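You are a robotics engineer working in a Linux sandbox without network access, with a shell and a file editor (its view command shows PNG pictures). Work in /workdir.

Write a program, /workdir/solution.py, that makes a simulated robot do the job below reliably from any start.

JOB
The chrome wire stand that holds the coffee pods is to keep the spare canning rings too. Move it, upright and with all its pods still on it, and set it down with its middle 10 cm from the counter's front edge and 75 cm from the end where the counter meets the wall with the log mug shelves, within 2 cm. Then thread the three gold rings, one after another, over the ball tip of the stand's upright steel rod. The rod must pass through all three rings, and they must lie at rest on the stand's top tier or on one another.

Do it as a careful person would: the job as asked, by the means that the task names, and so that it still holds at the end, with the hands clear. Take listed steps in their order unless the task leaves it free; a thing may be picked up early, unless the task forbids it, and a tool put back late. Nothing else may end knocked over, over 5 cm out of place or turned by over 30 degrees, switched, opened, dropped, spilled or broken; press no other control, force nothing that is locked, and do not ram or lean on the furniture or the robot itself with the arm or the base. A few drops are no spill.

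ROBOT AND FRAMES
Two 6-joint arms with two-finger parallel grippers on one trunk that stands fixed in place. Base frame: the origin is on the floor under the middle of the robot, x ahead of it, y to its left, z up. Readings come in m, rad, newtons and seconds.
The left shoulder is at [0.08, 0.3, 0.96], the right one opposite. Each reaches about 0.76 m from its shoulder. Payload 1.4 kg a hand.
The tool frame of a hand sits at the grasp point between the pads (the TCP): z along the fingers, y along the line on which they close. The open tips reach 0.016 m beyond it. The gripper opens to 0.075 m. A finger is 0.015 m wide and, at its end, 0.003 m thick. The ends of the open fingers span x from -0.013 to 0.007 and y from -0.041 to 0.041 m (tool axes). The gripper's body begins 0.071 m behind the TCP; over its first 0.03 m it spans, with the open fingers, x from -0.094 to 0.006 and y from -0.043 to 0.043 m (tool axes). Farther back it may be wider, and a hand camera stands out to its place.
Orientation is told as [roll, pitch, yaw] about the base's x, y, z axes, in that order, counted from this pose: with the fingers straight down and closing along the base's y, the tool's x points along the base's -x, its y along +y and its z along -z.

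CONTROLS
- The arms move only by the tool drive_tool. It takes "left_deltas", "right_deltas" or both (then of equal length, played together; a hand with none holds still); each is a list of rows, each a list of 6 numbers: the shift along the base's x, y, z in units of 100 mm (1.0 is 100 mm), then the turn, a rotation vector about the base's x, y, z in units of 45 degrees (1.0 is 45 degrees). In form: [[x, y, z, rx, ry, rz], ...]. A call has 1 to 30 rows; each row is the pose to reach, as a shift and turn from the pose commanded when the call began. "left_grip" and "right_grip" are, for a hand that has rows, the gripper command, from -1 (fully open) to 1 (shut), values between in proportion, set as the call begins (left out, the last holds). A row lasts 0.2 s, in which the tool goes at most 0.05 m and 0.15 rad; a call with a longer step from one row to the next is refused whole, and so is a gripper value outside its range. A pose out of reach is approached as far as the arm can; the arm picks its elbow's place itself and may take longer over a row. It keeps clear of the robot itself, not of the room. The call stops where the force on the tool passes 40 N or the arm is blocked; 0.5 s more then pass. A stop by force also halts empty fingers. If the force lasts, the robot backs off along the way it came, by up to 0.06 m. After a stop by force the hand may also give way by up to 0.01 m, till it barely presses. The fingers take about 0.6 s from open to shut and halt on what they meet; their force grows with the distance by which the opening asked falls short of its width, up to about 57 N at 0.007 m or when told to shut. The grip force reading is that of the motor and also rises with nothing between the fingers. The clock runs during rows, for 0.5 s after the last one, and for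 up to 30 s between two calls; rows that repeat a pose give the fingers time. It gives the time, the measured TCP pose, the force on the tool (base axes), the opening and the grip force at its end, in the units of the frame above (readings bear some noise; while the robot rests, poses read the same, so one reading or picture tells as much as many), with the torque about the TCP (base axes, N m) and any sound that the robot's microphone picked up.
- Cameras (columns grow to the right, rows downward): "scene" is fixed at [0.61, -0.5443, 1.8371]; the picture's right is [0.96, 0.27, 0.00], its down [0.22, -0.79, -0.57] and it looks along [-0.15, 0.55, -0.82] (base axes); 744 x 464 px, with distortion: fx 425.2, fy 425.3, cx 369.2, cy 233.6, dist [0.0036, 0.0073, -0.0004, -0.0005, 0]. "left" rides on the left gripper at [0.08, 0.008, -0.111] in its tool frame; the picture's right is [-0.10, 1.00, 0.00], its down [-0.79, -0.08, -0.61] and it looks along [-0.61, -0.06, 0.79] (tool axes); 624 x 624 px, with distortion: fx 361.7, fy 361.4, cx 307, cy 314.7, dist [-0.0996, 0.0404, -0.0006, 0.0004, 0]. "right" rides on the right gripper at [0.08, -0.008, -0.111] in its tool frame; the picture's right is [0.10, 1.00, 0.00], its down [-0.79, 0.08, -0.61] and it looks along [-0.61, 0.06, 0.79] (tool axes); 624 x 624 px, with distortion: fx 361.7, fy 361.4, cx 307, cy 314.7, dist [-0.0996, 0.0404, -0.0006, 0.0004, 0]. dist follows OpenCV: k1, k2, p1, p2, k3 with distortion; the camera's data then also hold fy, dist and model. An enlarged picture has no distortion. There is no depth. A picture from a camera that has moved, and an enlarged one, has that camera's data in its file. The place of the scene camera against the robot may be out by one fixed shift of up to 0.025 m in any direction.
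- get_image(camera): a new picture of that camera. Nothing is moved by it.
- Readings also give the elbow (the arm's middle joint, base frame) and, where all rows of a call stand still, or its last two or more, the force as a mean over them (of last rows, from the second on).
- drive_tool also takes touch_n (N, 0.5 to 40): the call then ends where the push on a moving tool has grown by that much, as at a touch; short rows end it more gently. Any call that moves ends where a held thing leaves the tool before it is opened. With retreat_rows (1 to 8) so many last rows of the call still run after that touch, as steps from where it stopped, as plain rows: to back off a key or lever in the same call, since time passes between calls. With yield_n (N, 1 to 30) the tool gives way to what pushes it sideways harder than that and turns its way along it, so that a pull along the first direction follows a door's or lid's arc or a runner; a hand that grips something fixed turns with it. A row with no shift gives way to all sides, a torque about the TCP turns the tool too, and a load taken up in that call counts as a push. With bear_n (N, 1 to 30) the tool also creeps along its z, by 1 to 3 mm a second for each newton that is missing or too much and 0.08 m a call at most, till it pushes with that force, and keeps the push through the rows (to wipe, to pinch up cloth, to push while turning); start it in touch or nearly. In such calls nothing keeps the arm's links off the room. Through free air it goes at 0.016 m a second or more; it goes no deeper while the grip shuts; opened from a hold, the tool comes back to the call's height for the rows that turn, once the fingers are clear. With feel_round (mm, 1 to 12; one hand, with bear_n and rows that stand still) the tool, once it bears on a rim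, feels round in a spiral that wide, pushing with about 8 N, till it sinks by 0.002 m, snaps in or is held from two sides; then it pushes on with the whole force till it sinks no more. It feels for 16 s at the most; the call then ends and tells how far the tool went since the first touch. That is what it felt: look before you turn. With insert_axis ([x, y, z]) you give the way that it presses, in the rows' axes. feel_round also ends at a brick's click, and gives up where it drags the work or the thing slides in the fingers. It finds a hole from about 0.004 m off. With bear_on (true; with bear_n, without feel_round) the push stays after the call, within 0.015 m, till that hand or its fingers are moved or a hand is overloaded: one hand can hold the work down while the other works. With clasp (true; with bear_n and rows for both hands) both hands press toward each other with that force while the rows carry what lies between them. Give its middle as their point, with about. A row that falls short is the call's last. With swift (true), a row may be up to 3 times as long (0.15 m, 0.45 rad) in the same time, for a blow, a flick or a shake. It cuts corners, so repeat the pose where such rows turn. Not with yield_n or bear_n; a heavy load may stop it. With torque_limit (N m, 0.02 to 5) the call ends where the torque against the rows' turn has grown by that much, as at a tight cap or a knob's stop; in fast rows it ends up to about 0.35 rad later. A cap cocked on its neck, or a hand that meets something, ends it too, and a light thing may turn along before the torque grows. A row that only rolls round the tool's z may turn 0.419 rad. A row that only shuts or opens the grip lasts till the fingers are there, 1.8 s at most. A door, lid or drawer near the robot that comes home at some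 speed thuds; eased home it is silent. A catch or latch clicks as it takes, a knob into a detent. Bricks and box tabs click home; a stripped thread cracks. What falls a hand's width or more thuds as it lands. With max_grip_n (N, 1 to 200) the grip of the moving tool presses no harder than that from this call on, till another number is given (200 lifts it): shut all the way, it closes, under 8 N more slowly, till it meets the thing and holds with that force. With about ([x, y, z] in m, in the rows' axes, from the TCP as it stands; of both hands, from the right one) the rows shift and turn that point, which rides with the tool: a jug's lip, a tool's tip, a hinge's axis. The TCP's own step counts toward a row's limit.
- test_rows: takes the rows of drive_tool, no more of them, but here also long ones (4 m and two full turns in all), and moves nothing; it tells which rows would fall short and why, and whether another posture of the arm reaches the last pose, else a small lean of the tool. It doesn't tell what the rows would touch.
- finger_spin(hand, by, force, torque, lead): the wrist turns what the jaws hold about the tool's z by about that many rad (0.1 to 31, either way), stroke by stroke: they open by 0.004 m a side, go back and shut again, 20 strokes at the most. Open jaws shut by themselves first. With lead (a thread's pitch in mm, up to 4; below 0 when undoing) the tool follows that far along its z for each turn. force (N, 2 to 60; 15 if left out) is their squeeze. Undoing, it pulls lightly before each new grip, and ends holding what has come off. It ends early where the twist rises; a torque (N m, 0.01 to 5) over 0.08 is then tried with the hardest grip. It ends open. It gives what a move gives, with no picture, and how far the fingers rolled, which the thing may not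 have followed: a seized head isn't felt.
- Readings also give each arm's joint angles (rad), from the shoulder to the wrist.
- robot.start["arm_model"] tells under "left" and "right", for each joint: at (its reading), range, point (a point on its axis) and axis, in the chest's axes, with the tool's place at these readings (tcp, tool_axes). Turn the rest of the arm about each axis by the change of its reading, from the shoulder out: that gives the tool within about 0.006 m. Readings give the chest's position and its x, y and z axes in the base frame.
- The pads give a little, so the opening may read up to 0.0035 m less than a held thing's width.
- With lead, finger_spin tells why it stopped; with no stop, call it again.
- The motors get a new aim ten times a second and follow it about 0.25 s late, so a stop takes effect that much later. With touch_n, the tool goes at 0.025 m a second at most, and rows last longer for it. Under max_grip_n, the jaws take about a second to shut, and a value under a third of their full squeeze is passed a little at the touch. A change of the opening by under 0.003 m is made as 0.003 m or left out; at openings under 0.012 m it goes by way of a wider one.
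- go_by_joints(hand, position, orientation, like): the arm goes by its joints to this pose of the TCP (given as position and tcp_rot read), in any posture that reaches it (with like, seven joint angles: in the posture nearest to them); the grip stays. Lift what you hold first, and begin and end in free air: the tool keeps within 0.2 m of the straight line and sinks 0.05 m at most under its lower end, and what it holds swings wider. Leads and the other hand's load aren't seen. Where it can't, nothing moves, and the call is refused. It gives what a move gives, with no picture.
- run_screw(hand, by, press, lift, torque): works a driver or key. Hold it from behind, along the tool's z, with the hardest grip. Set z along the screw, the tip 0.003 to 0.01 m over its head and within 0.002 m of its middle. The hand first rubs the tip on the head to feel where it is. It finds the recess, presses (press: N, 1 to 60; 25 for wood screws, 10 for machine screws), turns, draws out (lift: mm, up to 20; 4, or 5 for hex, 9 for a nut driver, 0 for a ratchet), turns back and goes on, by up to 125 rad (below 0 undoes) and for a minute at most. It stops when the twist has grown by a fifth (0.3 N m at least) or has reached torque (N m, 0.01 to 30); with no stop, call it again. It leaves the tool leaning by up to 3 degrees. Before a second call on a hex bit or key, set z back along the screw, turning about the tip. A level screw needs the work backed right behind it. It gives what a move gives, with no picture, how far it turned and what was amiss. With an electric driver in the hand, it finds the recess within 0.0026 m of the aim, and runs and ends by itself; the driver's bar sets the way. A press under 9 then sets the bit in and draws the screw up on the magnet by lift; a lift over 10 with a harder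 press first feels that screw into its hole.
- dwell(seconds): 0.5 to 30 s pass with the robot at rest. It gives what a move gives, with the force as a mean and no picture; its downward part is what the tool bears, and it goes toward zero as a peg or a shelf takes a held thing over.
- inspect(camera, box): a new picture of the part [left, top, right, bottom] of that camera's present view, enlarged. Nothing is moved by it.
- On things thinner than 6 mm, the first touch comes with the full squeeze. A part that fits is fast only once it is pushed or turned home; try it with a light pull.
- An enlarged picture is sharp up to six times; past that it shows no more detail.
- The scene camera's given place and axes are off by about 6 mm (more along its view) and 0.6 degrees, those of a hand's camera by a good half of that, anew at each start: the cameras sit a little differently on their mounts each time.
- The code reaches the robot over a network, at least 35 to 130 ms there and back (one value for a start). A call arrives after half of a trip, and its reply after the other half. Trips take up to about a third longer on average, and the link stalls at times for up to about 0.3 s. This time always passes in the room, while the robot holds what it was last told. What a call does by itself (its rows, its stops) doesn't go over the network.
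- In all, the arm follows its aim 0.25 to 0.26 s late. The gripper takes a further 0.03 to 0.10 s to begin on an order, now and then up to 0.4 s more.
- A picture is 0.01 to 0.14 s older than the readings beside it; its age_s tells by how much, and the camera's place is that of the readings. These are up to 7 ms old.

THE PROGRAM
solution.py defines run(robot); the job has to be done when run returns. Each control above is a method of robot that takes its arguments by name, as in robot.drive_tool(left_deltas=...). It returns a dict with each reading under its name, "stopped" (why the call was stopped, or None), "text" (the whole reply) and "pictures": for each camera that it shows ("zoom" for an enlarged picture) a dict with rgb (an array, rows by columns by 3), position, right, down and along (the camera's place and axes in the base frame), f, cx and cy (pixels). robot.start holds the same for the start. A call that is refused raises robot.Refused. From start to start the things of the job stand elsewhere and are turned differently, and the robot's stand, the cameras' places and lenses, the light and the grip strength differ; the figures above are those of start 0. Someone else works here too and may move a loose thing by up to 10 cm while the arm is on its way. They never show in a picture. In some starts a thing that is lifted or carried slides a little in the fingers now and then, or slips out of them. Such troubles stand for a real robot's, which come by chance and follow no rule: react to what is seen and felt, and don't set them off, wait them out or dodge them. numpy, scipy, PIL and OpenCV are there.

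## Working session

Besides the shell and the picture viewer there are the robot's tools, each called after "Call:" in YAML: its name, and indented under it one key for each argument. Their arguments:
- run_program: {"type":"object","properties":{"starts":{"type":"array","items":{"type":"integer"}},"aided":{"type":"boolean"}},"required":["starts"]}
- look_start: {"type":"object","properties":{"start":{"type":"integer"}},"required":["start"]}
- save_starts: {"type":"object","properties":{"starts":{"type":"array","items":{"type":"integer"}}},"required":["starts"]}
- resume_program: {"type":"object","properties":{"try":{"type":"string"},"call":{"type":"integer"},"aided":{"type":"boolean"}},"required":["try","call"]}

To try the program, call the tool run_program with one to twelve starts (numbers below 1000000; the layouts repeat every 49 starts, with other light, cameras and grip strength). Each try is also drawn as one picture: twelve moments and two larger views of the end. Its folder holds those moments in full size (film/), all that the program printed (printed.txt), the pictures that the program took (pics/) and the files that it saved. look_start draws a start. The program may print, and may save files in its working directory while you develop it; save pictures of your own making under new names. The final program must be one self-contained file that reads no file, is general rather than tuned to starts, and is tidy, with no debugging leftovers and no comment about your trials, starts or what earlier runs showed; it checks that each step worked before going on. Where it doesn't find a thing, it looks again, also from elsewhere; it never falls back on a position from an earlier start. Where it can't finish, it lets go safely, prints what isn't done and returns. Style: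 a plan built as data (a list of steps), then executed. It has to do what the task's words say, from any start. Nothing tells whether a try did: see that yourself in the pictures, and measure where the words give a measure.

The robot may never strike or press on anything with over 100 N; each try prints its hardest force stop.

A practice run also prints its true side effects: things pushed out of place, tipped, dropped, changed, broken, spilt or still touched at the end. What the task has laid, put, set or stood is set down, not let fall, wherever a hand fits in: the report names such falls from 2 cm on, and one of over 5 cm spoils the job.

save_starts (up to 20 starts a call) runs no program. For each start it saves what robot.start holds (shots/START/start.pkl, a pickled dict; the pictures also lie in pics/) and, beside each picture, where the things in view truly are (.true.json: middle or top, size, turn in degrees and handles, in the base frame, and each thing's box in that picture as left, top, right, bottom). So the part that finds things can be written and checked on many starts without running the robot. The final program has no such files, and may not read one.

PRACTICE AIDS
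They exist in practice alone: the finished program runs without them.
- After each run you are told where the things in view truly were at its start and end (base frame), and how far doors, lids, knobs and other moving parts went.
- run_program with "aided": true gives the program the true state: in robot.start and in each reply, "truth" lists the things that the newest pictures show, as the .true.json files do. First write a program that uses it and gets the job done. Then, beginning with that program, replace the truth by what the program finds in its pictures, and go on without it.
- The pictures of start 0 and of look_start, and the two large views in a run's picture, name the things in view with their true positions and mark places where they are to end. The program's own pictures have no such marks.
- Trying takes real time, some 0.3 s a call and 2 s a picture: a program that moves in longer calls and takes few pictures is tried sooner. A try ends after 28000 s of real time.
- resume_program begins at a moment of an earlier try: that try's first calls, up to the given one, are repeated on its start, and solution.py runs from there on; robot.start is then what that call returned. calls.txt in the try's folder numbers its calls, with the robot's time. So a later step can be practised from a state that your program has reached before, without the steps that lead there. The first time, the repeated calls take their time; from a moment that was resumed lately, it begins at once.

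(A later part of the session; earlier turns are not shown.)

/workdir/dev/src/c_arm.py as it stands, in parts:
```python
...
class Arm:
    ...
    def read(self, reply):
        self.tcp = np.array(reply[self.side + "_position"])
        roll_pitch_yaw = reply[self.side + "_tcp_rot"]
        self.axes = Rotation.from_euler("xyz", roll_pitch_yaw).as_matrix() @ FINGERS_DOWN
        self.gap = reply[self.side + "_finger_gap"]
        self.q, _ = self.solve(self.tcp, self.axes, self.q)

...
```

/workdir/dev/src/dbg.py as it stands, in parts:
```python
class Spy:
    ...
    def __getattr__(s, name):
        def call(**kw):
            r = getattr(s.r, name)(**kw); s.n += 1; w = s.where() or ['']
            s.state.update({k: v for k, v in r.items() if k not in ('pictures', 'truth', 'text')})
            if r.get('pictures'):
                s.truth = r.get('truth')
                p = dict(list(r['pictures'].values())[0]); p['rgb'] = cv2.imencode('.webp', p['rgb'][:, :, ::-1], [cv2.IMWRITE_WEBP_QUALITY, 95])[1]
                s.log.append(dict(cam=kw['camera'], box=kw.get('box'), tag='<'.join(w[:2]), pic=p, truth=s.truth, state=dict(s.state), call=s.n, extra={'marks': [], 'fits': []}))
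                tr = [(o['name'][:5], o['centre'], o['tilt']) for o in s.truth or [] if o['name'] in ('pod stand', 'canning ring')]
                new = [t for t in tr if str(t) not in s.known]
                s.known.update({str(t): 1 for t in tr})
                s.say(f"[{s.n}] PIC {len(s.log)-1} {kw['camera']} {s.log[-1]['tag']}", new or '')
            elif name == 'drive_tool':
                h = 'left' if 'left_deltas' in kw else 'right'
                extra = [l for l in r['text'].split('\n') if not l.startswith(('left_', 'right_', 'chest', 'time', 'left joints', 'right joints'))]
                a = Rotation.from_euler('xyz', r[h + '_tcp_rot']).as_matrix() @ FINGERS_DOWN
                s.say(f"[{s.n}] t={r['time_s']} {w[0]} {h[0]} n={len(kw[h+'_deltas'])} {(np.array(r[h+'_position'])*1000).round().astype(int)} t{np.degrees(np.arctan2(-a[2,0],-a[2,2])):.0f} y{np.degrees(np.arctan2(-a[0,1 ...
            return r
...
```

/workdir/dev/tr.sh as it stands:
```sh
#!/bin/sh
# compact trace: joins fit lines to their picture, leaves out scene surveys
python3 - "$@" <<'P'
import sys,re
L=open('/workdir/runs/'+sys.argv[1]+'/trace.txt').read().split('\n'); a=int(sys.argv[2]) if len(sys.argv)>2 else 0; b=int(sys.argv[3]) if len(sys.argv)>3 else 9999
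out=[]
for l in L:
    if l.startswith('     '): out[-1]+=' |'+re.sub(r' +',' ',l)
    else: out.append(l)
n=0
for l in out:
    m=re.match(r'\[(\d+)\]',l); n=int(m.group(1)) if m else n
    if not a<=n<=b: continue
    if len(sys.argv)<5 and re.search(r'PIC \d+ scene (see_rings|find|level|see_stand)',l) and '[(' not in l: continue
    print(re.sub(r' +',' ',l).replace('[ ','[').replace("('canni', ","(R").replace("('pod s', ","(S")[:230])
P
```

```bash
cd /workdir; ls runs | tail -6; dev/tr.sh 012_start3
```

```text
010_start2
011_start2
012_start0
012_start1
012_start2
012_start3
[1] t=2.2 draw_back l n=8 [260 299 931] t15 y-0 g74.9 F[3 0 2] 
[2] t=4.5 draw_back r n=8 [262 -301 931] t15 y-0 g74.9 F[3 0 2] 
[3] PIC 1 scene see_stand<level_scene_camera [(S[0.69, 0.477, 1.035], 0), (R[0.614, 0.258, 0.917], 0), (R[0.646, 0.029, 0.917], 0), (R[0.693, -0.302, 0.917], 0)] | stand 0.56 [704 480 908] d[54 30 -2] lean[-0.2 -0.6] err[14 2 -2]
[9] PIC 7 scene see_corner<search 
[10] PIC 8 scene see_corner<search | WALL [517. 600. 910.] [-0.013 -1. 0. ] 0.47
[12] t=15.4 line_up l n=18 [510 363 1113] t45 y30 g74.9 F[-5 0 -3] 
[13] PIC 10 left sight<line_up | stand 0.59 [691 477 916] d[-10 3 6] lean[-0.9 0.4] err[-1 0 6]
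[15] t=21.3 withdraw l n=17 [260 300 932] t15 y0 g74.9 F[0 0 2] 
[22] t=27.0 take_stand l n=3 [260 300 931] t15 y0 g74.9 F[0 0 2] 
[23] t=31.8 take_stand l n=21 [526 361 1118] t45 y36 g74.9 F[0 0 0] 
[24] PIC 18 left sight<take_stand | stand 0.59 [701 474 910] d[0 0 0] lean[-0.1 0. ] err[11 -3 0]
[25] t=35.0 take_stand l n=8 [590 407 1119] t86 y35 g74.9 F[0 0 2] 
[26] PIC 19 left sight<take_stand | stand 0.58 [701 472 910] d[0 -1 0] lean[-0.4 0.8] err[10 -3 0]
[27] t=37.5 take_stand l n=4 [638 442 1115] t85 y35 g74.9 F[-7 -1 -2] 
[28] PIC 20 left sight<take_stand | stand 0.59 [701 474 911] d[1 -1 1] lean[0.1 -0.1] err[11 -3 1]
[29] t=40.5 take_stand l n=7 [686 478 1118] t86 y35 g74.9 F[-9 -2 -3] 
[30] PIC 21 left sight<take_stand | stand 0.51 [701 472 911] d[0 -1 1] lean[0.1 0.1] err[11 -4 1]
[31] t=43.2 take_stand l n=3 [687 478 1118] t86 y35 g7.3 F[-3 -1 0] 
[32] t=44.9 carry_stand l n=5 [686 478 1148] t85 y35 g7.3 F[-2 0 -7] 
[33] PIC 22 scene see_held_stand<carry_stand [(S[0.69, 0.478, 1.062], 0)] | stand 0.49 [701 472 938] d[3 -2 -1] lean[-0.1 0.3] err[11 -6 1]
[34] t=48.7 carry_stand l n=11 [587 382 1146] t84 y13 g7.3 F[6 1 -3] 
[35] PIC 23 scene see_held_stand<carry_stand [(S[0.589, 0.383, 1.061], 1)] | stand 0.54 [597 378 937] d[-1 3 0] lean[0.5 0.7] err[9 -4 1]
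[36] t=56.3 carry_stand l n=30 [580 -51 1147] t85 y-30 g7.3 F[-12 7 -10] 
[37] PIC 24 scene see_held_stand<carry_stand [(S[0.583, -0.051, 1.057], 1)] | stand 0.55 [587 -55 932] d[-5 -3 -5] lean[0.3 -0.7] err[4 -5 0]
[38] t=61.6 carry_stand l n=18 [591 -147 1157] t85 y-36 g7.3 F[9 -8 1] 
[39] PIC 25 scene see_held_stand<place_stand [(S[0.596, -0.148, 1.063], 0)] | stand 0.58 [598 -153 938] d[0 0 -4] lean[0.4 -0. ] err[3 -5 0]
[40] t=63.4 place_stand l n=2 [594 -145 1136] t84 y-36 g7.3 F[16 -14 2] 
[41] t=64.2 place_stand l n=1 [590 -146 1144] t85 y-36 g7.3 F[9 -7 -2] 
[42] t=65.2 place_stand l n=1 [592 -144 1141] t85 y-36 g7.3 F[-6 3 -7] 
[43] PIC 26 scene see_held_stand<place_stand [(S[0.595, -0.147, 1.048], 1)] | stand 0.52 [597 -151 923] d[-2 -3 1] lean[0.6 -0.6] err[3 -6 0]
[44] t=66.9 place_stand l n=1 [593 -141 1147] t85 y-36 g7.3 F[9 -8 0] 
[45] t=67.7 place_stand l n=1 [593 -142 1148] t85 y-36 g7.3 F[-7 7 -9] 
[46] PIC 27 scene see_held_stand<place_stand [(S[0.597, -0.143, 1.056], 0)] | stand 0.57 [600 -148 930] d[2 2 0] lean[0.3 -0.1] err[4 -6 -1]
[47] t=70.3 lower_stand l n=3 [594 -146 1126] t85 y-36 g7.3 F[-2 2 -1] STOP stopped in row 3 (left hand): the arm was blocked; the commanded pose is now the measured one ['stops so far: 1', 'stopped in row 3 (left hand): the arm w
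[48] t=71.3 lower_stand l n=2 [594 -146 1126] t86 y-36 g7.3 F[10 -10 5] ['stops so far: 1']
[49] PIC 28 scene see_held_stand<place_stand [(S[0.599, -0.146, 1.035], 0)] | stand 0.53 [602 -151 910] d[-3 4 2] lean[0.1 -0.3] err[3 -5 0]
[50] t=74.7 place_stand l n=3 [594 -145 1125] t86 y-36 g74.9 F[1 0 1] ['stops so far: 1']
[51] t=80.4 withdraw l n=24 [261 300 939] t16 y1 g74.9 F[0 -1 2] ['stops so far: 1']
[52] PIC 29 scene see_corner<move_stand 
[53] PIC 30 scene see_corner<move_stand | WALL [517. 600. 910.] [-0.013 -1. 0. ] 0.97
[56] t=84.6 look_at_stack r n=3 [260 -301 929] t15 y-0 g74.9 F[-1 -1 0] ['stops so far: 1']
[57] t=89.4 look_at_stack r n=21 [453 -186 1165] t41 y16 g74.9 F[-4 -2 -6] ['stops so far: 1']
[58] PIC 33 right sight<orient | stand 0.70 [621 -145 909] d[19 6 -1] lean[0.1 -0.8] err[22 -1 -1]
[59] PIC 34 right look_at_stack<thread_next_ring | ring_ 0.57 [564 -178 1102] d[-38 -28 22] lean[18.5 0.4] err[-129 124 185]
[60] t=94.7 withdraw r n=15 [260 -301 931] t15 y-0 g74.9 F[2 0 2] ['stops so far: 1']
[67] t=100.3 search l n=4 [300 298 1027] t25 y1 g74.9 F[-3 0 -4] ['stops so far: 1']
[68] t=102.5 search l n=8 [266 152 1128] t27 y-34 g74.9 F[-2 2 -6] ['stops so far: 1']
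[74] PIC 46 left find<search 
[75] PIC 47 left see_rings<find | ring_ 0.72 [628 254 917] d[3 -1 0] lean[-0.4 -0.3] err[14 -4 0]
[76] PIC 48 left see_rings<find | ring_ 0.58 [705 -307 915] d[5 -7 -2] lean[-0.1 -0.7] err[12 -5 -2]
[77] t=109.6 search l n=7 [309 300 1128] t27 y1 g74.9 F[-4 0 -6] ['stops so far: 1']
[83] PIC 54 left find<search 
[84] PIC 55 left see_rings<find | ring_ 0.69 [659 28 911] d[14 -7 -6] lean[-0. -1.] err[13 -1 -6]
[85] PIC 56 left see_rings<find | ring_ 0.73 [628 257 914] d[3 2 -3] lean[-0.1 -1. ] err[14 -1 -3]
[86] t=116.8 search l n=8 [262 299 938] t16 y1 g74.9 F[1 0 2] ['stops so far: 1']
[87] t=119.2 take_ring r n=3 [259 -301 929] t14 y-0 g39.9 F[-1 0 0] ['stops so far: 1']
[88] t=125.9 take_ring r n=30 [663 -339 986] t43 y-4 g39.9 F[1 0 1] ['stops so far: 1']
[89] t=126.9 take_ring r n=2 [690 -339 976] t48 y-4 g39.9 F[-13 0 -2] ['stops so far: 1']
[90] PIC 57 right sight<take_ring | ring_ 0.60 [694 -312 917] d[0 -2 -1] lean[-0.1 0.6] err[1 -10 0]
[91] t=128.6 take_ring r n=2 [690 -339 958] t46 y-3 g39.9 F[1 0 1] ['stops so far: 1']
[92] t=129.5 take_ring r n=1 [690 -340 949] t45 y-3 g39.9 F[8 0 2] ['stops so far: 1']
[93] t=130.3 take_ring r n=1 [690 -339 944] t44 y-3 g39.9 F[8 -1 1] ['stops so far: 1']
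[94] PIC 58 right sight<take_ring | ring_ 0.64 [694 -311 919] d[0 0 2] lean[-0.2 -0.3] err[1 -9 2]
[95] t=131.7 take_ring r n=1 [691 -339 951] t45 y-3 g39.9 F[0 0 0] ['stops so far: 1']
[96] t=132.5 take_ring r n=1 [690 -338 951] t45 y-3 g39.9 F[8 0 1] ['stops so far: 1']
[97] PIC 59 right sight<take_ring | ring_ 0.65 [694 -311 917] d[0 0 0] lean[0. 0.2] err[1 -9 0]
[98] t=134.5 take_ring r n=4 [690 -339 928] t45 y-3 g39.9 F[7 -1 1] ['stops so far: 1']
[99] t=136.1 take_ring r n=3 [690 -338 928] t45 y-3 g5.3 F[8 0 0] ['stops so far: 1']
[100] t=138.5 take_ring r n=9 [689 -338 959] t45 y-3 g5.3 F[-8 1 -2] ['stops so far: 1']
[101] PIC 60 right see_held_ring<take_ring [(R[0.695, -0.304, 0.95], 1)] | ring_ 0.57 [697 -312 948] d[4 -2 0] lean[0.1 -0.8] err[2 -8 -2] | ring_ 0.49 [682 -319 955] d[-11 -8 6] lean[6.1 -0.2] err[-13 -15 5]
[102] t=140.7 thread r n=2 [676 -314 951] t45 y-1 g5.3 F[-1 0 -1] ['stops so far: 1']
[103] PIC 61 right see_held_ring<thread [(R[0.681, -0.28, 0.941], 1)] | ring_ 0.62 [683 -288 941] d[0 0 0] lean[0.5 -0.7] err[2 -8 0] | ring_ 0.62 [684 -288 941] d[0 0 0] lean[0.5 -0.6] err[3 -8 0]
[104] t=148.8 thread r n=30 [678 -312 1190] t72 y-1 g5.3 F[7 -1 4] ['stops so far: 1']
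[105] t=153.2 thread r n=19 [602 -180 1196] t63 y12 g4.9 F[1 0 2] ['stops so far: 1']
[106] PIC 62 right see_held_ring<thread [(R[0.602, -0.145, 1.189], 18)] | ring_ 0.43 [603 -153 1189] d[0 -1 0] lean[-16.7 -3.7] err[1 -8 0] | ring_ 0.43 [603 -153 1189] d[0 -1 0] lean[-16.7 -3.7] err[1 -8 0]
[107] PIC 63 right orient_by_ball<thread | tip_o 0.55 [601 -152 910] d[-1 -2 0] lean[0. 0.] err[2 -6 0]
[108] t=159.8 thread r n=21 [602 -178 1110] t49 y12 g4.9 F[-5 0 -3] ['stops so far: 1']
[109] PIC 64 right see_held_ring<thread [(R[0.6, -0.143, 1.101], 4)] | ring_ 0.46 [600 -150 1100] d[-2 1 0] lean[-3.4 -1.9] err[0 -7 -1] | ring_ 0.35 [598 -152 1096] d[-4 -2 -5] lean[6.3 0.3] err[-2 -9 -5]
[110] PIC 65 right sight<orient | stand 0.54 [601 -152 910] d[-1 -1 0] lean[-0. -0.3] err[2 -6 0]
[111] t=165.4 lay_ring r n=16 [604 -180 1096] t48 y12 g4.9 F[11 2 6] ['stops so far: 1']
[112] t=167.7 lay_ring r n=3 [606 -183 1097] t48 y12 g19.9 F[0 -1 0] ['stops so far: 1']
[113] t=172.5 lay_ring r n=21 [557 -192 1134] t48 y12 g19.9 F[-2 -1 -3] ['stops so far: 1']
[114] t=174.5 look_at_stack r n=3 [557 -193 1133] t48 y12 g74.5 F[0 0 0] ['stops so far: 1']
[115] t=175.9 look_at_stack r n=4 [473 -188 1159] t41 y16 g74.5 F[2 0 0] ['stops so far: 1']
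[116] PIC 66 right sight<orient [(R[0.602, -0.144, 1.086], 0)] | stand 0.65 [602 -146 908] d[0 4 -2] lean[0.1 -0.2] err[3 -1 -2]
[117] PIC 67 right look_at_stack<thread | ring_ 0.68 [605 -148 1083] d[3 2 3] lean[0.1 0.1] err[3 -4 -3]
[118] t=181.3 withdraw r n=16 [259 -302 933] t15 y0 g74.5 F[1 1 3] ['stops so far: 1']
[124] t=186.1 search l n=4 [301 301 1026] t26 y1 g74.9 F[-4 -2 -5] ['stops so far: 1']
[125] t=188.3 search l n=8 [268 154 1127] t27 y-34 g74.9 F[-2 2 -5] ['stops so far: 1']
[130] PIC 77 left find<search 
[131] PIC 78 left see_rings<find | ring_ 0.73 [628 256 919] d[13 1 1] lean[-0.5 -0.4] err[14 -2 2]
[132] t=193.8 search l n=7 [309 300 1127] t26 y1 g74.9 F[-2 -1 -3] ['stops so far: 1']
[137] PIC 83 left find<search 
[138] PIC 84 left see_rings<find | ring_ 0.68 [660 29 910] d[10 -6 -7] lean[0.1 -1. ] err[14 0 -7]
[139] PIC 85 left see_rings<find | ring_ 0.71 [628 258 914] d[18 -2 -4] lean[0.1 -1. ] err[14 0 -3]
[140] t=200.0 search l n=8 [260 303 935] t16 y1 g74.9 F[0 0 2] ['stops so far: 1']
[141] t=209.9 take_ring l n=3 [259 304 934] t16 y1 g39.9 F[2 -1 1] ['stops so far: 1']
[142] t=216.5 take_ring l n=30 [631 74 980] t46 y-21 g39.9 F[-4 2 0] ['stops so far: 1']
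[143] t=217.7 take_ring l n=2 [641 70 977] t47 y-21 g39.9 F[6 -1 2] ['stops so far: 1']
[144] PIC 86 left sight<take_ring | ring_ 0.75 [657 23 918] d[9 -13 0] lean[-0.7 -0.4] err[11 -6 1]
[145] t=219.5 take_ring l n=3 [649 58 965] t48 y-21 g39.9 F[3 0 2] ['stops so far: 1']
[146] t=220.5 take_ring l n=2 [647 61 957] t46 y-21 g39.9 F[-4 3 -1] ['stops so far: 1']
[147] PIC 87 left sight<take_ring | ring_ 0.73 [657 25 917] d[1 2 0] lean[0.1 0.1] err[11 -4 0]
[148] t=222.5 take_ring l n=4 [648 63 932] t47 y-21 g39.9 F[11 -5 3] ['stops so far: 1']
[149] t=224.1 take_ring l n=3 [648 63 932] t46 y-21 g4.6 F[5 -3 0] ['stops so far: 1']
[150] t=226.5 take_ring l n=9 [647 62 967] t47 y-21 g4.6 F[-8 4 -2] ['stops so far: 1']
[151] PIC 88 left see_held_ring<take_ring [(R[0.637, 0.031, 0.954], 1)] | ring_ 0.69 [648 25 954] d[-8 2 2] lean[-0.8 1.2] err[11 -6 0] | ring_ 0.69 [648 25 954] d[-8 2 2] lean[-0.8 1.2] err[11 -6 0]
[152] t=228.7 shift_ring l n=4 [589 74 961] t46 y-23 g4.6 F[11 -4 2] ['stops so far: 1']
[153] PIC 89 left see_held_ring<shift_ring [(R[0.578, 0.045, 0.947], 1)] | ring_ 0.69 [589 38 948] d[0 0 0] lean[0.4 0.5] err[11 -7 1] | ring_ 0.69 [589 38 948] d[0 0 0] lean[0.4 0.5] err[11 -7 1]
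[154] t=231.4 lay_ring l n=7 [590 76 931] t46 y-23 g4.6 F[1 -1 2] ['stops so far: 1']
[155] t=232.6 lay_ring l n=3 [590 76 931] t46 y-23 g19.6 F[-1 1 2] ['stops so far: 1']
[156] t=235.0 lay_ring l n=9 [544 96 971] t47 y-23 g19.6 F[6 -3 1] ['stops so far: 1']
[157] t=239.1 withdraw l n=17 [261 298 935] t16 y1 g19.6 F[0 0 2] ['stops so far: 1']
[158] PIC 90 scene see_stand<find [(R[0.578, 0.045, 0.917], 0)] | stand 0.61 [602 -150 909] d[0 0 -1] lean[0. -0.3] err[3 -5 -1] | PODS 4
[162] t=244.2 take_ring r n=3 [257 -303 931] t15 y-0 g39.5 F[0 1 1] ['stops so far: 1']
[163] t=250.9 take_ring r n=30 [549 59 980] t44 y37 g39.5 F[4 3 2] ['stops so far: 1']
[164] t=252.3 take_ring r n=4 [562 70 971] t46 y37 g39.5 F[7 5 3] ['stops so far: 1']
[165] PIC 94 right sight<take_ring | ring_ 0.71 [579 42 919] d[-4 2 1] lean[0.1 -0.3] err[1 -3 2]
[166] t=253.9 take_ring r n=2 [558 68 946] t44 y37 g39.5 F[9 7 0] ['stops so far: 1']
[167] t=254.7 take_ring r n=1 [559 69 954] t45 y36 g39.5 F[11 8 2] ['stops so far: 1']
[168] PIC 95 right sight<take_ring | ring_ 0.67 [580 40 919] d[1 -1 2] lean[-0.1 -0.1] err[2 -5 2]
[169] t=256.8 take_ring r n=4 [559 68 930] t45 y36 g39.5 F[7 5 1] ['stops so far: 1']
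[170] t=258.2 take_ring r n=3 [559 69 930] t46 y37 g5.3 F[4 4 1] ['stops so far: 1']
[171] t=259.8 take_ring r n=5 [557 68 964] t45 y37 g5.3 F[-8 -6 -4] ['stops so far: 1']
[172] PIC 96 right see_held_ring<take_ring [(R[0.581, 0.044, 0.953], 1)] | ring_ 0.59 [583 41 950] d[4 0 -1] lean[-0.8 0.6] err[2 -3 -3] | ring_ 0.59 [583 41 950] d[4 0 -1] lean[-0.8 0.6] err[2 -3 -3]
[173] t=261.6 thread r n=2 [574 38 953] t44 y33 g5.3 F[2 1 -2] ['stops so far: 1']
[174] PIC 97 right see_held_ring<thread [(R[0.596, 0.014, 0.941], 1)] | ring_ 0.63 [599 8 940] d[0 0 0] lean[-0.1 0.8] err[3 -6 -1] | ring_ 0.63 [599 8 940] d[0 0 0] lean[-0.1 0.8] err[3 -6 -1]
[175] t=269.6 thread r n=30 [577 -18 1200] t70 y29 g5.3 F[-2 -1 -3] ['stops so far: 1']
[176] t=272.1 thread r n=9 [583 -116 1198] t65 y21 g5.3 F[11 5 8] ['stops so far: 1']
[177] PIC 98 right see_held_ring<thread [(R[0.601, -0.141, 1.19], 20)] | ring_ 0.48 [600 -152 1188] d[-2 -1 -1] lean[-17.8 -5.4] err[-1 -11 -2] | ring_ 0.48 [600 -152 1188] d[-2 -1 -1] lean[-17.8 -5.4] err[-1 -11 -2]
[178] PIC 99 right orient_by_ball<thread | tip_o 0.61 [600 -156 909] d[-2 -5 -1] lean[0. 0.] err[1 -10 -1]
[179] t=278.7 thread r n=22 [585 -120 1127] t51 y20 g5.3 F[-8 -2 -5] ['stops so far: 1']
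[180] PIC 100 right see_held_ring<thread [(R[0.602, -0.149, 1.119], 7)] | ring_ 0.41 [604 -151 1117] d[2 1 0] lean[-6.9 -1.4] err[2 -2 -2] | ring_ 0.41 [600 -152 1111] d[-2 0 -5] lean[4.4 2.7] err[-2 -3 -8]
[181] PIC 101 right sight<orient | stand 0.48 [601 -150 909] d[-2 0 -1] lean[0.1 0.7] err[2 -3 -1]
[182] t=287.1 lay_ring r n=29 [586 -116 1114] t51 y20 g5.3 F[9 3 6] ['stops so far: 1']
[183] t=288.9 lay_ring r n=3 [587 -116 1113] t51 y20 g19.9 F[0 -1 0] ['stops so far: 1']
[184] t=293.4 lay_ring r n=19 [540 -134 1150] t51 y20 g19.9 F[9 3 6] ['stops so far: 1']
[185] t=295.0 look_at_stack r n=3 [540 -134 1150] t51 y20 g74.9 F[5 2 4] ['stops so far: 1']
[186] t=296.2 look_at_stack r n=3 [475 -187 1166] t42 y16 g74.9 F[5 3 4] ['stops so far: 1']
[187] PIC 102 right sight<orient [(R[0.605, -0.147, 1.101], 0), (R[0.603, -0.143, 1.086], 0)] | stand 0.62 [604 -151 907] d[1 0 -3] lean[0.1 -0.2] err[5 -5 -3]
[188] PIC 103 right look_at_stack<thread | ring_ 0.66 [607 -152 1097] d[2 -4 4] lean[0.2 0.3] err[2 -5 -4]
[189] t=301.5 withdraw r n=16 [260 -301 936] t15 y-0 g74.9 F[2 0 3] ['stops so far: 1']
[193] t=310.6 take_ring l n=3 [260 299 932] t16 y1 g39.5 F[-1 0 0] ['stops so far: 1']
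[194] t=314.4 take_ring l n=16 [602 288 973] t46 y-1 g39.5 F[-7 1 -2] ['stops so far: 1']
[195] PIC 107 left sight<take_ring | ring_ 0.73 [625 252 916] d[4 -1 -2] lean[0.1 -0.4] err[11 -6 -1]
[196] t=316.1 take_ring l n=2 [605 289 956] t46 y-1 g39.5 F[0 0 1] ['stops so far: 1']
[197] PIC 108 left sight<take_ring | ring_ 0.73 [625 253 917] d[0 1 0] lean[0. 0.] err[11 -5 0]
[198] t=318.4 take_ring l n=5 [604 291 931] t46 y-1 g39.5 F[3 -1 3] ['stops so far: 1']
[199] t=320.0 take_ring l n=3 [605 291 932] t47 y-1 g4.9 F[0 -1 2] ['stops so far: 1']
[200] t=321.2 take_ring l n=3 [605 291 963] t47 y-1 g4.9 F[0 0 -3] ['stops so far: 1']
[201] PIC 109 left see_held_ring<take_ring [(R[0.611, 0.258, 0.949], 2)] | ring_ 0.59 [623 253 950] d[-3 -1 1] lean[-0.4 1.8] err[12 -5 1] | ring_ 0.59 [623 253 950] d[-3 -1 1] lean[-0.4 1.8] err[12 -5 1]
[202] t=324.9 shift_ring l n=11 [582 76 965] t46 y-23 g4.9 F[-9 4 -3] ['stops so far: 1']
[203] PIC 110 left see_held_ring<shift_ring [(R[0.576, 0.045, 0.951], 2)] | ring_ 0.68 [587 39 952] d[0 0 0] lean[0.8 2.2] err[11 -6 1] | ring_ 0.68 [587 39 952] d[0 0 0] lean[0.8 2.2] err[11 -6 1]
[204] t=328.0 lay_ring l n=8 [586 78 933] t46 y-23 g4.9 F[0 0 2] ['stops so far: 1']
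[205] t=329.4 lay_ring l n=3 [586 77 933] t46 y-23 g19.9 F[0 -1 0] ['stops so far: 1']
[206] t=331.8 lay_ring l n=9 [539 97 974] t47 y-23 g19.9 F[5 -3 0] ['stops so far: 1']
[207] t=335.9 withdraw l n=17 [258 299 936] t16 y1 g19.9 F[2 1 3] ['stops so far: 1']
[208] PIC 111 scene see_stand<find [(R[0.579, 0.045, 0.917], 0)] | stand 0.61 [602 -150 910] d[0 0 0] lean[0. -0.3] err[3 -5 0] | PODS 4
[211] t=340.5 take_ring r n=3 [259 -301 933] t14 y-0 g39.9 F[-2 0 0] ['stops so far: 1']
[212] t=347.2 take_ring r n=30 [549 54 981] t44 y36 g39.9 F[-8 -6 -2] ['stops so far: 1']
[213] t=348.6 take_ring r n=4 [562 65 971] t45 y37 g39.9 F[2 2 2] ['stops so far: 1']
[214] PIC 114 right sight<take_ring | ring_ 0.73 [578 45 917] d[-5 5 -1] lean[0. -0.5] err[-1 0 0]
[215] t=350.1 take_ring r n=2 [558 68 944] t44 y36 g39.9 F[10 5 1] ['stops so far: 1']
[216] t=350.9 take_ring r n=1 [560 67 952] t45 y36 g39.9 F[-6 -4 -3] ['stops so far: 1']
[217] t=351.8 take_ring r n=1 [561 71 963] t47 y36 g39.9 F[-8 -7 -5] ['stops so far: 1']
[218] PIC 115 right sight<take_ring | ring_ 0.71 [578 46 919] d[0 1 2] lean[-0.1 -0.1] err[-1 1 2]
[219] t=353.3 take_ring r n=1 [557 68 953] t45 y36 g39.9 F[-3 -2 0] ['stops so far: 1']
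[220] t=354.1 take_ring r n=1 [560 71 957] t46 y36 g39.9 F[-10 -8 -3] ['stops so far: 1']
[221] PIC 116 right sight<take_ring | ring_ 0.68 [578 45 916] d[0 -1 -2] lean[0.2 0.1] err[-1 0 -1]
[222] t=356.0 take_ring r n=4 [559 68 930] t45 y36 g39.9 F[5 5 2] ['stops so far: 1']
[223] t=357.4 take_ring r n=3 [558 68 930] t45 y36 g6.3 F[5 4 0] ['stops so far: 1']
[224] t=359.2 take_ring r n=6 [557 68 962] t45 y36 g6.3 F[-14 -9 -4] ['stops so far: 1']
[225] PIC 117 right see_held_ring<take_ring [(R[0.58, 0.044, 0.952], 1)] | ring_ 0.66 [581 44 951] d[4 -1 1] lean[-1. 1.1] err[1 0 -1] | ring_ 0.66 [581 44 951] d[4 -1 1] lean[-1. 1.1] err[1 0 -1]
[226] t=361.1 thread r n=2 [578 35 953] t44 y33 g6.3 F[10 6 1] ['stops so far: 1']
[227] PIC 118 right see_held_ring<thread [(R[0.599, 0.011, 0.941], 1)] | ring_ 0.61 [601 9 942] d[0 0 0] lean[-0.8 1.2] err[2 -2 1] | ring_ 0.61 [601 9 942] d[0 0 0] lean[-0.8 1.2] err[2 -2 1]
[228] t=369.2 thread r n=30 [581 -31 1196] t69 y27 g6.3 F[-4 0 -4] ['stops so far: 1']
[229] t=371.6 thread r n=8 [588 -117 1197] t65 y20 g6.3 F[10 4 7] ['stops so far: 1']
[230] PIC 119 right see_held_ring<thread [(R[0.604, -0.143, 1.19], 21)] | ring_ 0.49 [603 -150 1190] d[-2 -1 -1] lean[-18.8 -4.6] err[-1 -7 0] | ring_ 0.49 [603 -150 1190] d[-2 -1 -1] lean[-18.8 -4.6] err[-1 -7 0]
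[231] PIC 120 right orient_by_ball<thread | tip_o 0.57 [599 -153 911] d[-4 -2 1] lean[0. 0.] err[0 -7 1]
[232] t=378.3 thread r n=20 [587 -121 1141] t55 y20 g6.3 F[6 2 4] ['stops so far: 1']
[233] PIC 121 right see_held_ring<thread [(R[0.603, -0.148, 1.133], 11)] | ring_ 0.38 [601 -152 1132] d[0 0 0] lean[-10.5 -1.8] err[-2 -4 -1] | ring_ 0.36 [602 -152 1126] d[0 0 -6] lean[1.4 1.8] err[-1 -4 -7]
[234] PIC 122 right sight<orient | stand 0.41 [600 -151 910] d[-2 -1 0] lean[-0. 0.7] err[1 -4 0]
[235] t=387.0 lay_ring r n=30 [591 -120 1128] t54 y20 g5.9 F[5 2 2] ['stops so far: 1']
[236] t=390.2 lay_ring r n=13 [593 -119 1126] t53 y20 g5.9 F[7 2 6] ['stops so far: 1']
[237] t=391.4 lay_ring r n=3 [591 -116 1122] t52 y20 g19.9 F[4 2 4] ['stops so far: 1']
[238] t=396.2 lay_ring r n=20 [543 -135 1160] t52 y21 g19.9 F[10 4 8] ['stops so far: 1']
[239] t=398.6 look_at_stack r n=3 [543 -134 1159] t52 y21 g74.9 F[-5 -2 -4] ['stops so far: 1']
[240] t=399.8 look_at_stack r n=3 [470 -186 1166] t42 y16 g74.9 F[7 2 6] ['stops so far: 1']
[241] PIC 123 right sight<orient [(R[0.608, -0.146, 1.116], 0), (R[0.601, -0.149, 1.101], 0)] | stand 0.60 [604 -150 906] d[1 0 -4] lean[0.1 -0.2] err[5 -4 -4]
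[242] PIC 124 right look_at_stack<thread | ring_ 0.61 [611 -151 1112] d[4 1 5] lean[0.2 0.2] err[3 -5 -4]
[243] t=405.2 withdraw r n=16 [258 -303 936] t15 y0 g74.9 F[1 3 2] ['stops so far: 1']
!!! Done: the stand is at its new place with the three rings on its rod.
END calls 244 pics 126 cpu 102
```

```bash
cd /workdir; python3 - <<'E'
s=open('dev/src/dbg.py').read()
s=s.replace("'left joints', 'right joints'))]","'left joints', 'right joints', 'stops so far', 'stopped in'))]")
open('dev/src/dbg.py','w').write(s)
E
dev/tr.sh 012_start0 28 50 | cut -c1-200; dev/tr.sh 012_start0 | grep held_ring | cut -c1-150; echo; dev/tr.sh 012_start1 | grep -B8 -A14 '!!! thread' | cut -c1-200; grep -n -i -e slip -e 'left the' runs/007_start0/printed.txt | head
```

```text
[28] PIC 20 left sight<take_stand | stand 0.56 [644 381 910] d[1 -1 0] lean[-0.2 0.1] err[-7 1 0]
[29] t=35.0 take_stand l n=5 [653 381 1112] t85 y19 g74.9 F[-9 -1 -2] 
[30] PIC 21 left sight<take_stand | stand 0.52 [642 380 910] d[-1 -2 0] lean[0. 0.2] err[-8 0 0]
[31] t=37.7 take_stand l n=3 [654 381 1113] t85 y19 g6.8 F[-4 -1 1] 
[32] t=39.3 carry_stand l n=5 [653 381 1144] t84 y19 g6.8 F[3 0 -4] 
[33] PIC 22 scene see_held_stand<carry_stand [(S[0.65, 0.38, 1.064], 1)] | stand 0.52 [640 377 941] d[-2 -4 -1] lean[1.1 0.3] err[-8 -3 2]
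[34] t=42.9 carry_stand l n=11 [540 283 1142] t85 y4 g6.8 F[6 0 -4] 
[35] PIC 23 scene see_held_stand<carry_stand [(S[0.537, 0.284, 1.063], 0)] | stand 0.54 [529 279 941] d[1 0 2] lean[0.1 0. ] err[-8 -5 3]
[36] t=49.8 carry_stand l n=27 [544 -95 1141] t85 y-33 g6.8 F[-9 7 -10] 
[37] PIC 24 scene see_held_stand<carry_stand [(S[0.539, -0.093, 1.058], 1)] | stand 0.50 [535 -94 933] d[5 4 -7] lean[0. -0.9] err[-4 -3 0]
[38] t=54.9 carry_stand l n=18 [549 -193 1149] t85 y-39 g6.8 F[-12 14 -12] 
[39] PIC 25 scene see_held_stand<place_stand [(S[0.545, -0.192, 1.065], 1)] | stand 0.46 [541 -196 939] d[2 1 -2] lean[0.7 0. ] err[-3 -4 -1]
[40] t=56.7 place_stand l n=2 [548 -196 1127] t85 y-39 g6.8 F[11 -11 -1] 
[41] t=57.5 place_stand l n=1 [548 -195 1138] t86 y-39 g6.8 F[8 -7 -2] 
[42] PIC 26 scene see_held_stand<place_stand [(S[0.544, -0.195, 1.051], 0)] | stand 0.45 [540 -199 925] d[-1 0 -3] lean[0.1 0.2] err[-3 -3 -1]
[43] t=59.6 lower_stand l n=3 [548 -196 1122] t86 y-39 g6.8 F[7 -9 -2] 
[44] t=60.9 lower_stand l n=3 [547 -197 1119] t87 y-39 g6.8 F[11 -12 4] 
[45] PIC 27 scene see_held_stand<place_stand [(S[0.544, -0.196, 1.036], 0)] | stand 0.43 [540 -199 909] d[-3 3 3] lean[0.2 0.1] err[-3 -3 -2]
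[46] t=64.3 place_stand l n=3 [548 -196 1118] t87 y-39 g74.9 F[0 -1 -1] 
[47] t=70.0 withdraw l n=25 [260 300 928] t15 y-0 g74.9 F[1 -1 2] 
[48] PIC 28 scene see_corner<move_stand [(S[0.544, -0.196, 1.035], 0)]
[49] PIC 29 scene see_corner<move_stand | WALL [441. 550. 910.] [0.009 -1. 0. ] 0.89
[68] PIC 40 right see_held_ring<take_ring [(R[0.574, -0.081, 0.944], 1)] | ring_ 0.62 [567 -80 945] d[-2 -6 0] lean[-0.5 0.4] err[-7 1 1] | ring_ 0.62
[70] PIC 41 right see_held_ring<thread [(R[0.554, -0.043, 0.944], 0)] | ring_ 0.58 [548 -39 946] d[0 0 0] lean[-0.4 -0. ] err[-6 4 2] | ring_ 0.37 [56
[73] PIC 42 right see_held_ring<thread [(R[0.551, -0.193, 1.187], 17)] | ring_ 0.57 [546 -199 1190] d[4 0 0] lean[-16.5 -4.9] err[-5 -6 3] | ring_ 0.5
[76] PIC 44 right see_held_ring<thread [(R[0.548, -0.196, 1.112], 9)] | ring_ 0.48 [541 -199 1104] d[0 0 0] lean[-7.8 -2. ] err[-7 -3 -8] | ring_ 0.48
[98] PIC 54 right see_held_ring<take_ring [(R[0.558, -0.349, 0.946], 1)] | ring_ 0.61 [551 -353 947] d[-4 -4 -1] lean[0. -0.6] err[-7 -4 1] | ring_ 0.
[100] PIC 55 right see_held_ring<thread [(R[0.617, -0.342, 0.95], 0)] | ring_ 0.63 [610 -343 949] d[0 0 0] lean[0.1 -0.4] err[-7 -1 -1] | ring_ 0.63 [
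[103] PIC 56 right see_held_ring<thread [(R[0.549, -0.198, 1.188], 9)] | ring_ 0.44 [542 -200 1190] d[0 0 0] lean[-8.9 -1.3] err[-7 -2 2] | ring_ 0.44
[106] PIC 58 right see_held_ring<thread [(R[0.546, -0.195, 1.115], 1)] | ring_ 0.43 [538 -198 1114] d[-2 0 0] lean[1.2 -0.1] err[-8 -3 -1] | ring_ 0.2
[127] PIC 67 right see_held_ring<take_ring [(R[0.496, 0.148, 0.952], 1)] | ring_ 0.54 [489 155 952] d[1 -7 1] lean[-1. -0.7] err[-7 7 0] | ring_ 0.54 
[129] PIC 68 right see_held_ring<thread [(R[0.554, -0.042, 0.948], 0)] | ring_ 0.56 [549 -40 946] d[0 0 0] lean[-0.2 0.2] err[-5 2 -2] | ring_ 0.55 [5
[132] PIC 69 right see_held_ring<thread [(R[0.546, -0.195, 1.198], 12)] | ring_ 0.52 [541 -199 1195] d[1 0 0] lean[-10.4 -2.6] err[-5 -4 -3] | ring_ 0
[135] PIC 71 right see_held_ring<thread [(R[0.544, -0.196, 1.131], 1)] | ring_ 0.41 [541 -198 1127] d[0 0 0] lean[-0.2 0. ] err[-3 -2 -4] | ring_ 0.37

[116] t=185.4 look_at_stack r n=4 [410 -190 1171] t45 y17 g75.0 F[2 2 2] 
[117] PIC 61 right sight<orient [(R[0.556, -0.148, 1.101], 0)] | stand 0.57 [534 -150 910] d[1 -1 0] lean[-0.1 -0.2] err[-13 0 0]
[118] PIC 62 right look_at_stack<thread | ring_ 0.63 [542 -147 1100] d[7 2 6] lean[0.3 0.3] err[-14 1 -1]
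[119] t=190.4 withdraw r n=14 [260 -300 940] t18 y1 g75.0 F[0 0 4] 
[123] t=194.6 take_ring r n=3 [259 -299 940] t17 y1 g39.9 F[1 0 2] 
[124] t=201.3 take_ring r n=30 [414 146 1016] t41 y52 g39.9 F[-4 -6 -3] 
[125] t=204.7 take_ring r n=14 [469 215 973] t53 y51 g39.9 F[2 3 2] 
[126] PIC 66 right sight<take_ring [(R[0.555, 0.23, 0.918], 0)] | ring_ 0.59 [536 239 921] d[48 37 4] lean[-0.4 -0.6] err[-19 9 3]
!!! thread ring 3: the ring has been moved
[127] t=210.8 withdraw r n=24 [260 -299 945] t19 y1 g39.9 F[1 0 3] 
[128] PIC 67 scene see_stand<find [(R[0.577, 0.242, 0.917], 0)] | stand 0.53 [532 -148 908] d[-2 1 -2] lean[-0. 0.] err[-15 2 -2] | PODS 4
[131] t=214.6 search l n=4 [300 300 1009] t22 y-0 g75.0 F[-2 1 -2] 
[132] t=216.9 search l n=8 [265 155 1112] t24 y-35 g75.0 F[0 3 -3] 
[135] PIC 72 left find<search 
[136] PIC 73 left see_rings<find | ring_ 0.70 [563 247 919] d[3 2 1] lean[0.6 0.7] err[-14 5 2]
[137] t=222.1 search l n=11 [260 300 921] t13 y-0 g75.0 F[1 0 2] 
[138] t=227.7 take_ring l n=3 [259 300 919] t12 y-0 g39.9 F[-1 0 1] 
[139] t=231.4 take_ring l n=15 [574 278 956] t43 y-3 g39.9 F[0 0 0] 
[140] PIC 74 left sight<take_ring | ring_ 0.69 [562 244 921] d[-2 -4 3] lean[-0.2 0.8] err[-15 2 4]
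[141] t=232.9 take_ring l n=1 [570 276 941] t43 y-3 g39.9 F[9 0 1] 
[142] PIC 75 left sight<take_ring | ring_ 0.66 [562 244 918] d[0 0 1] lean[-0.1 0.1] err[-15 2 1]
[143] t=235.0 take_ring l n=4 [571 278 920] t43 y-3 g39.9 F[1 1 3] 
[144] t=236.4 take_ring l n=3 [572 278 920] t43 y-3 g5.4 F[0 0 2] 
23:[21] t=19.3 left rows=30 at [0.6494, 0.3755, 1.18] tilt 89.6 yaw 11.8 gap 0.0 F [-1.3, -0.4, 0.2] stopped in row 1 (left hand): the held thing left the tool; the commanded pose is now the measured one ['stopped in row 1 (left hand): the held thing left the tool; the commanded pose is now the measured one']
```

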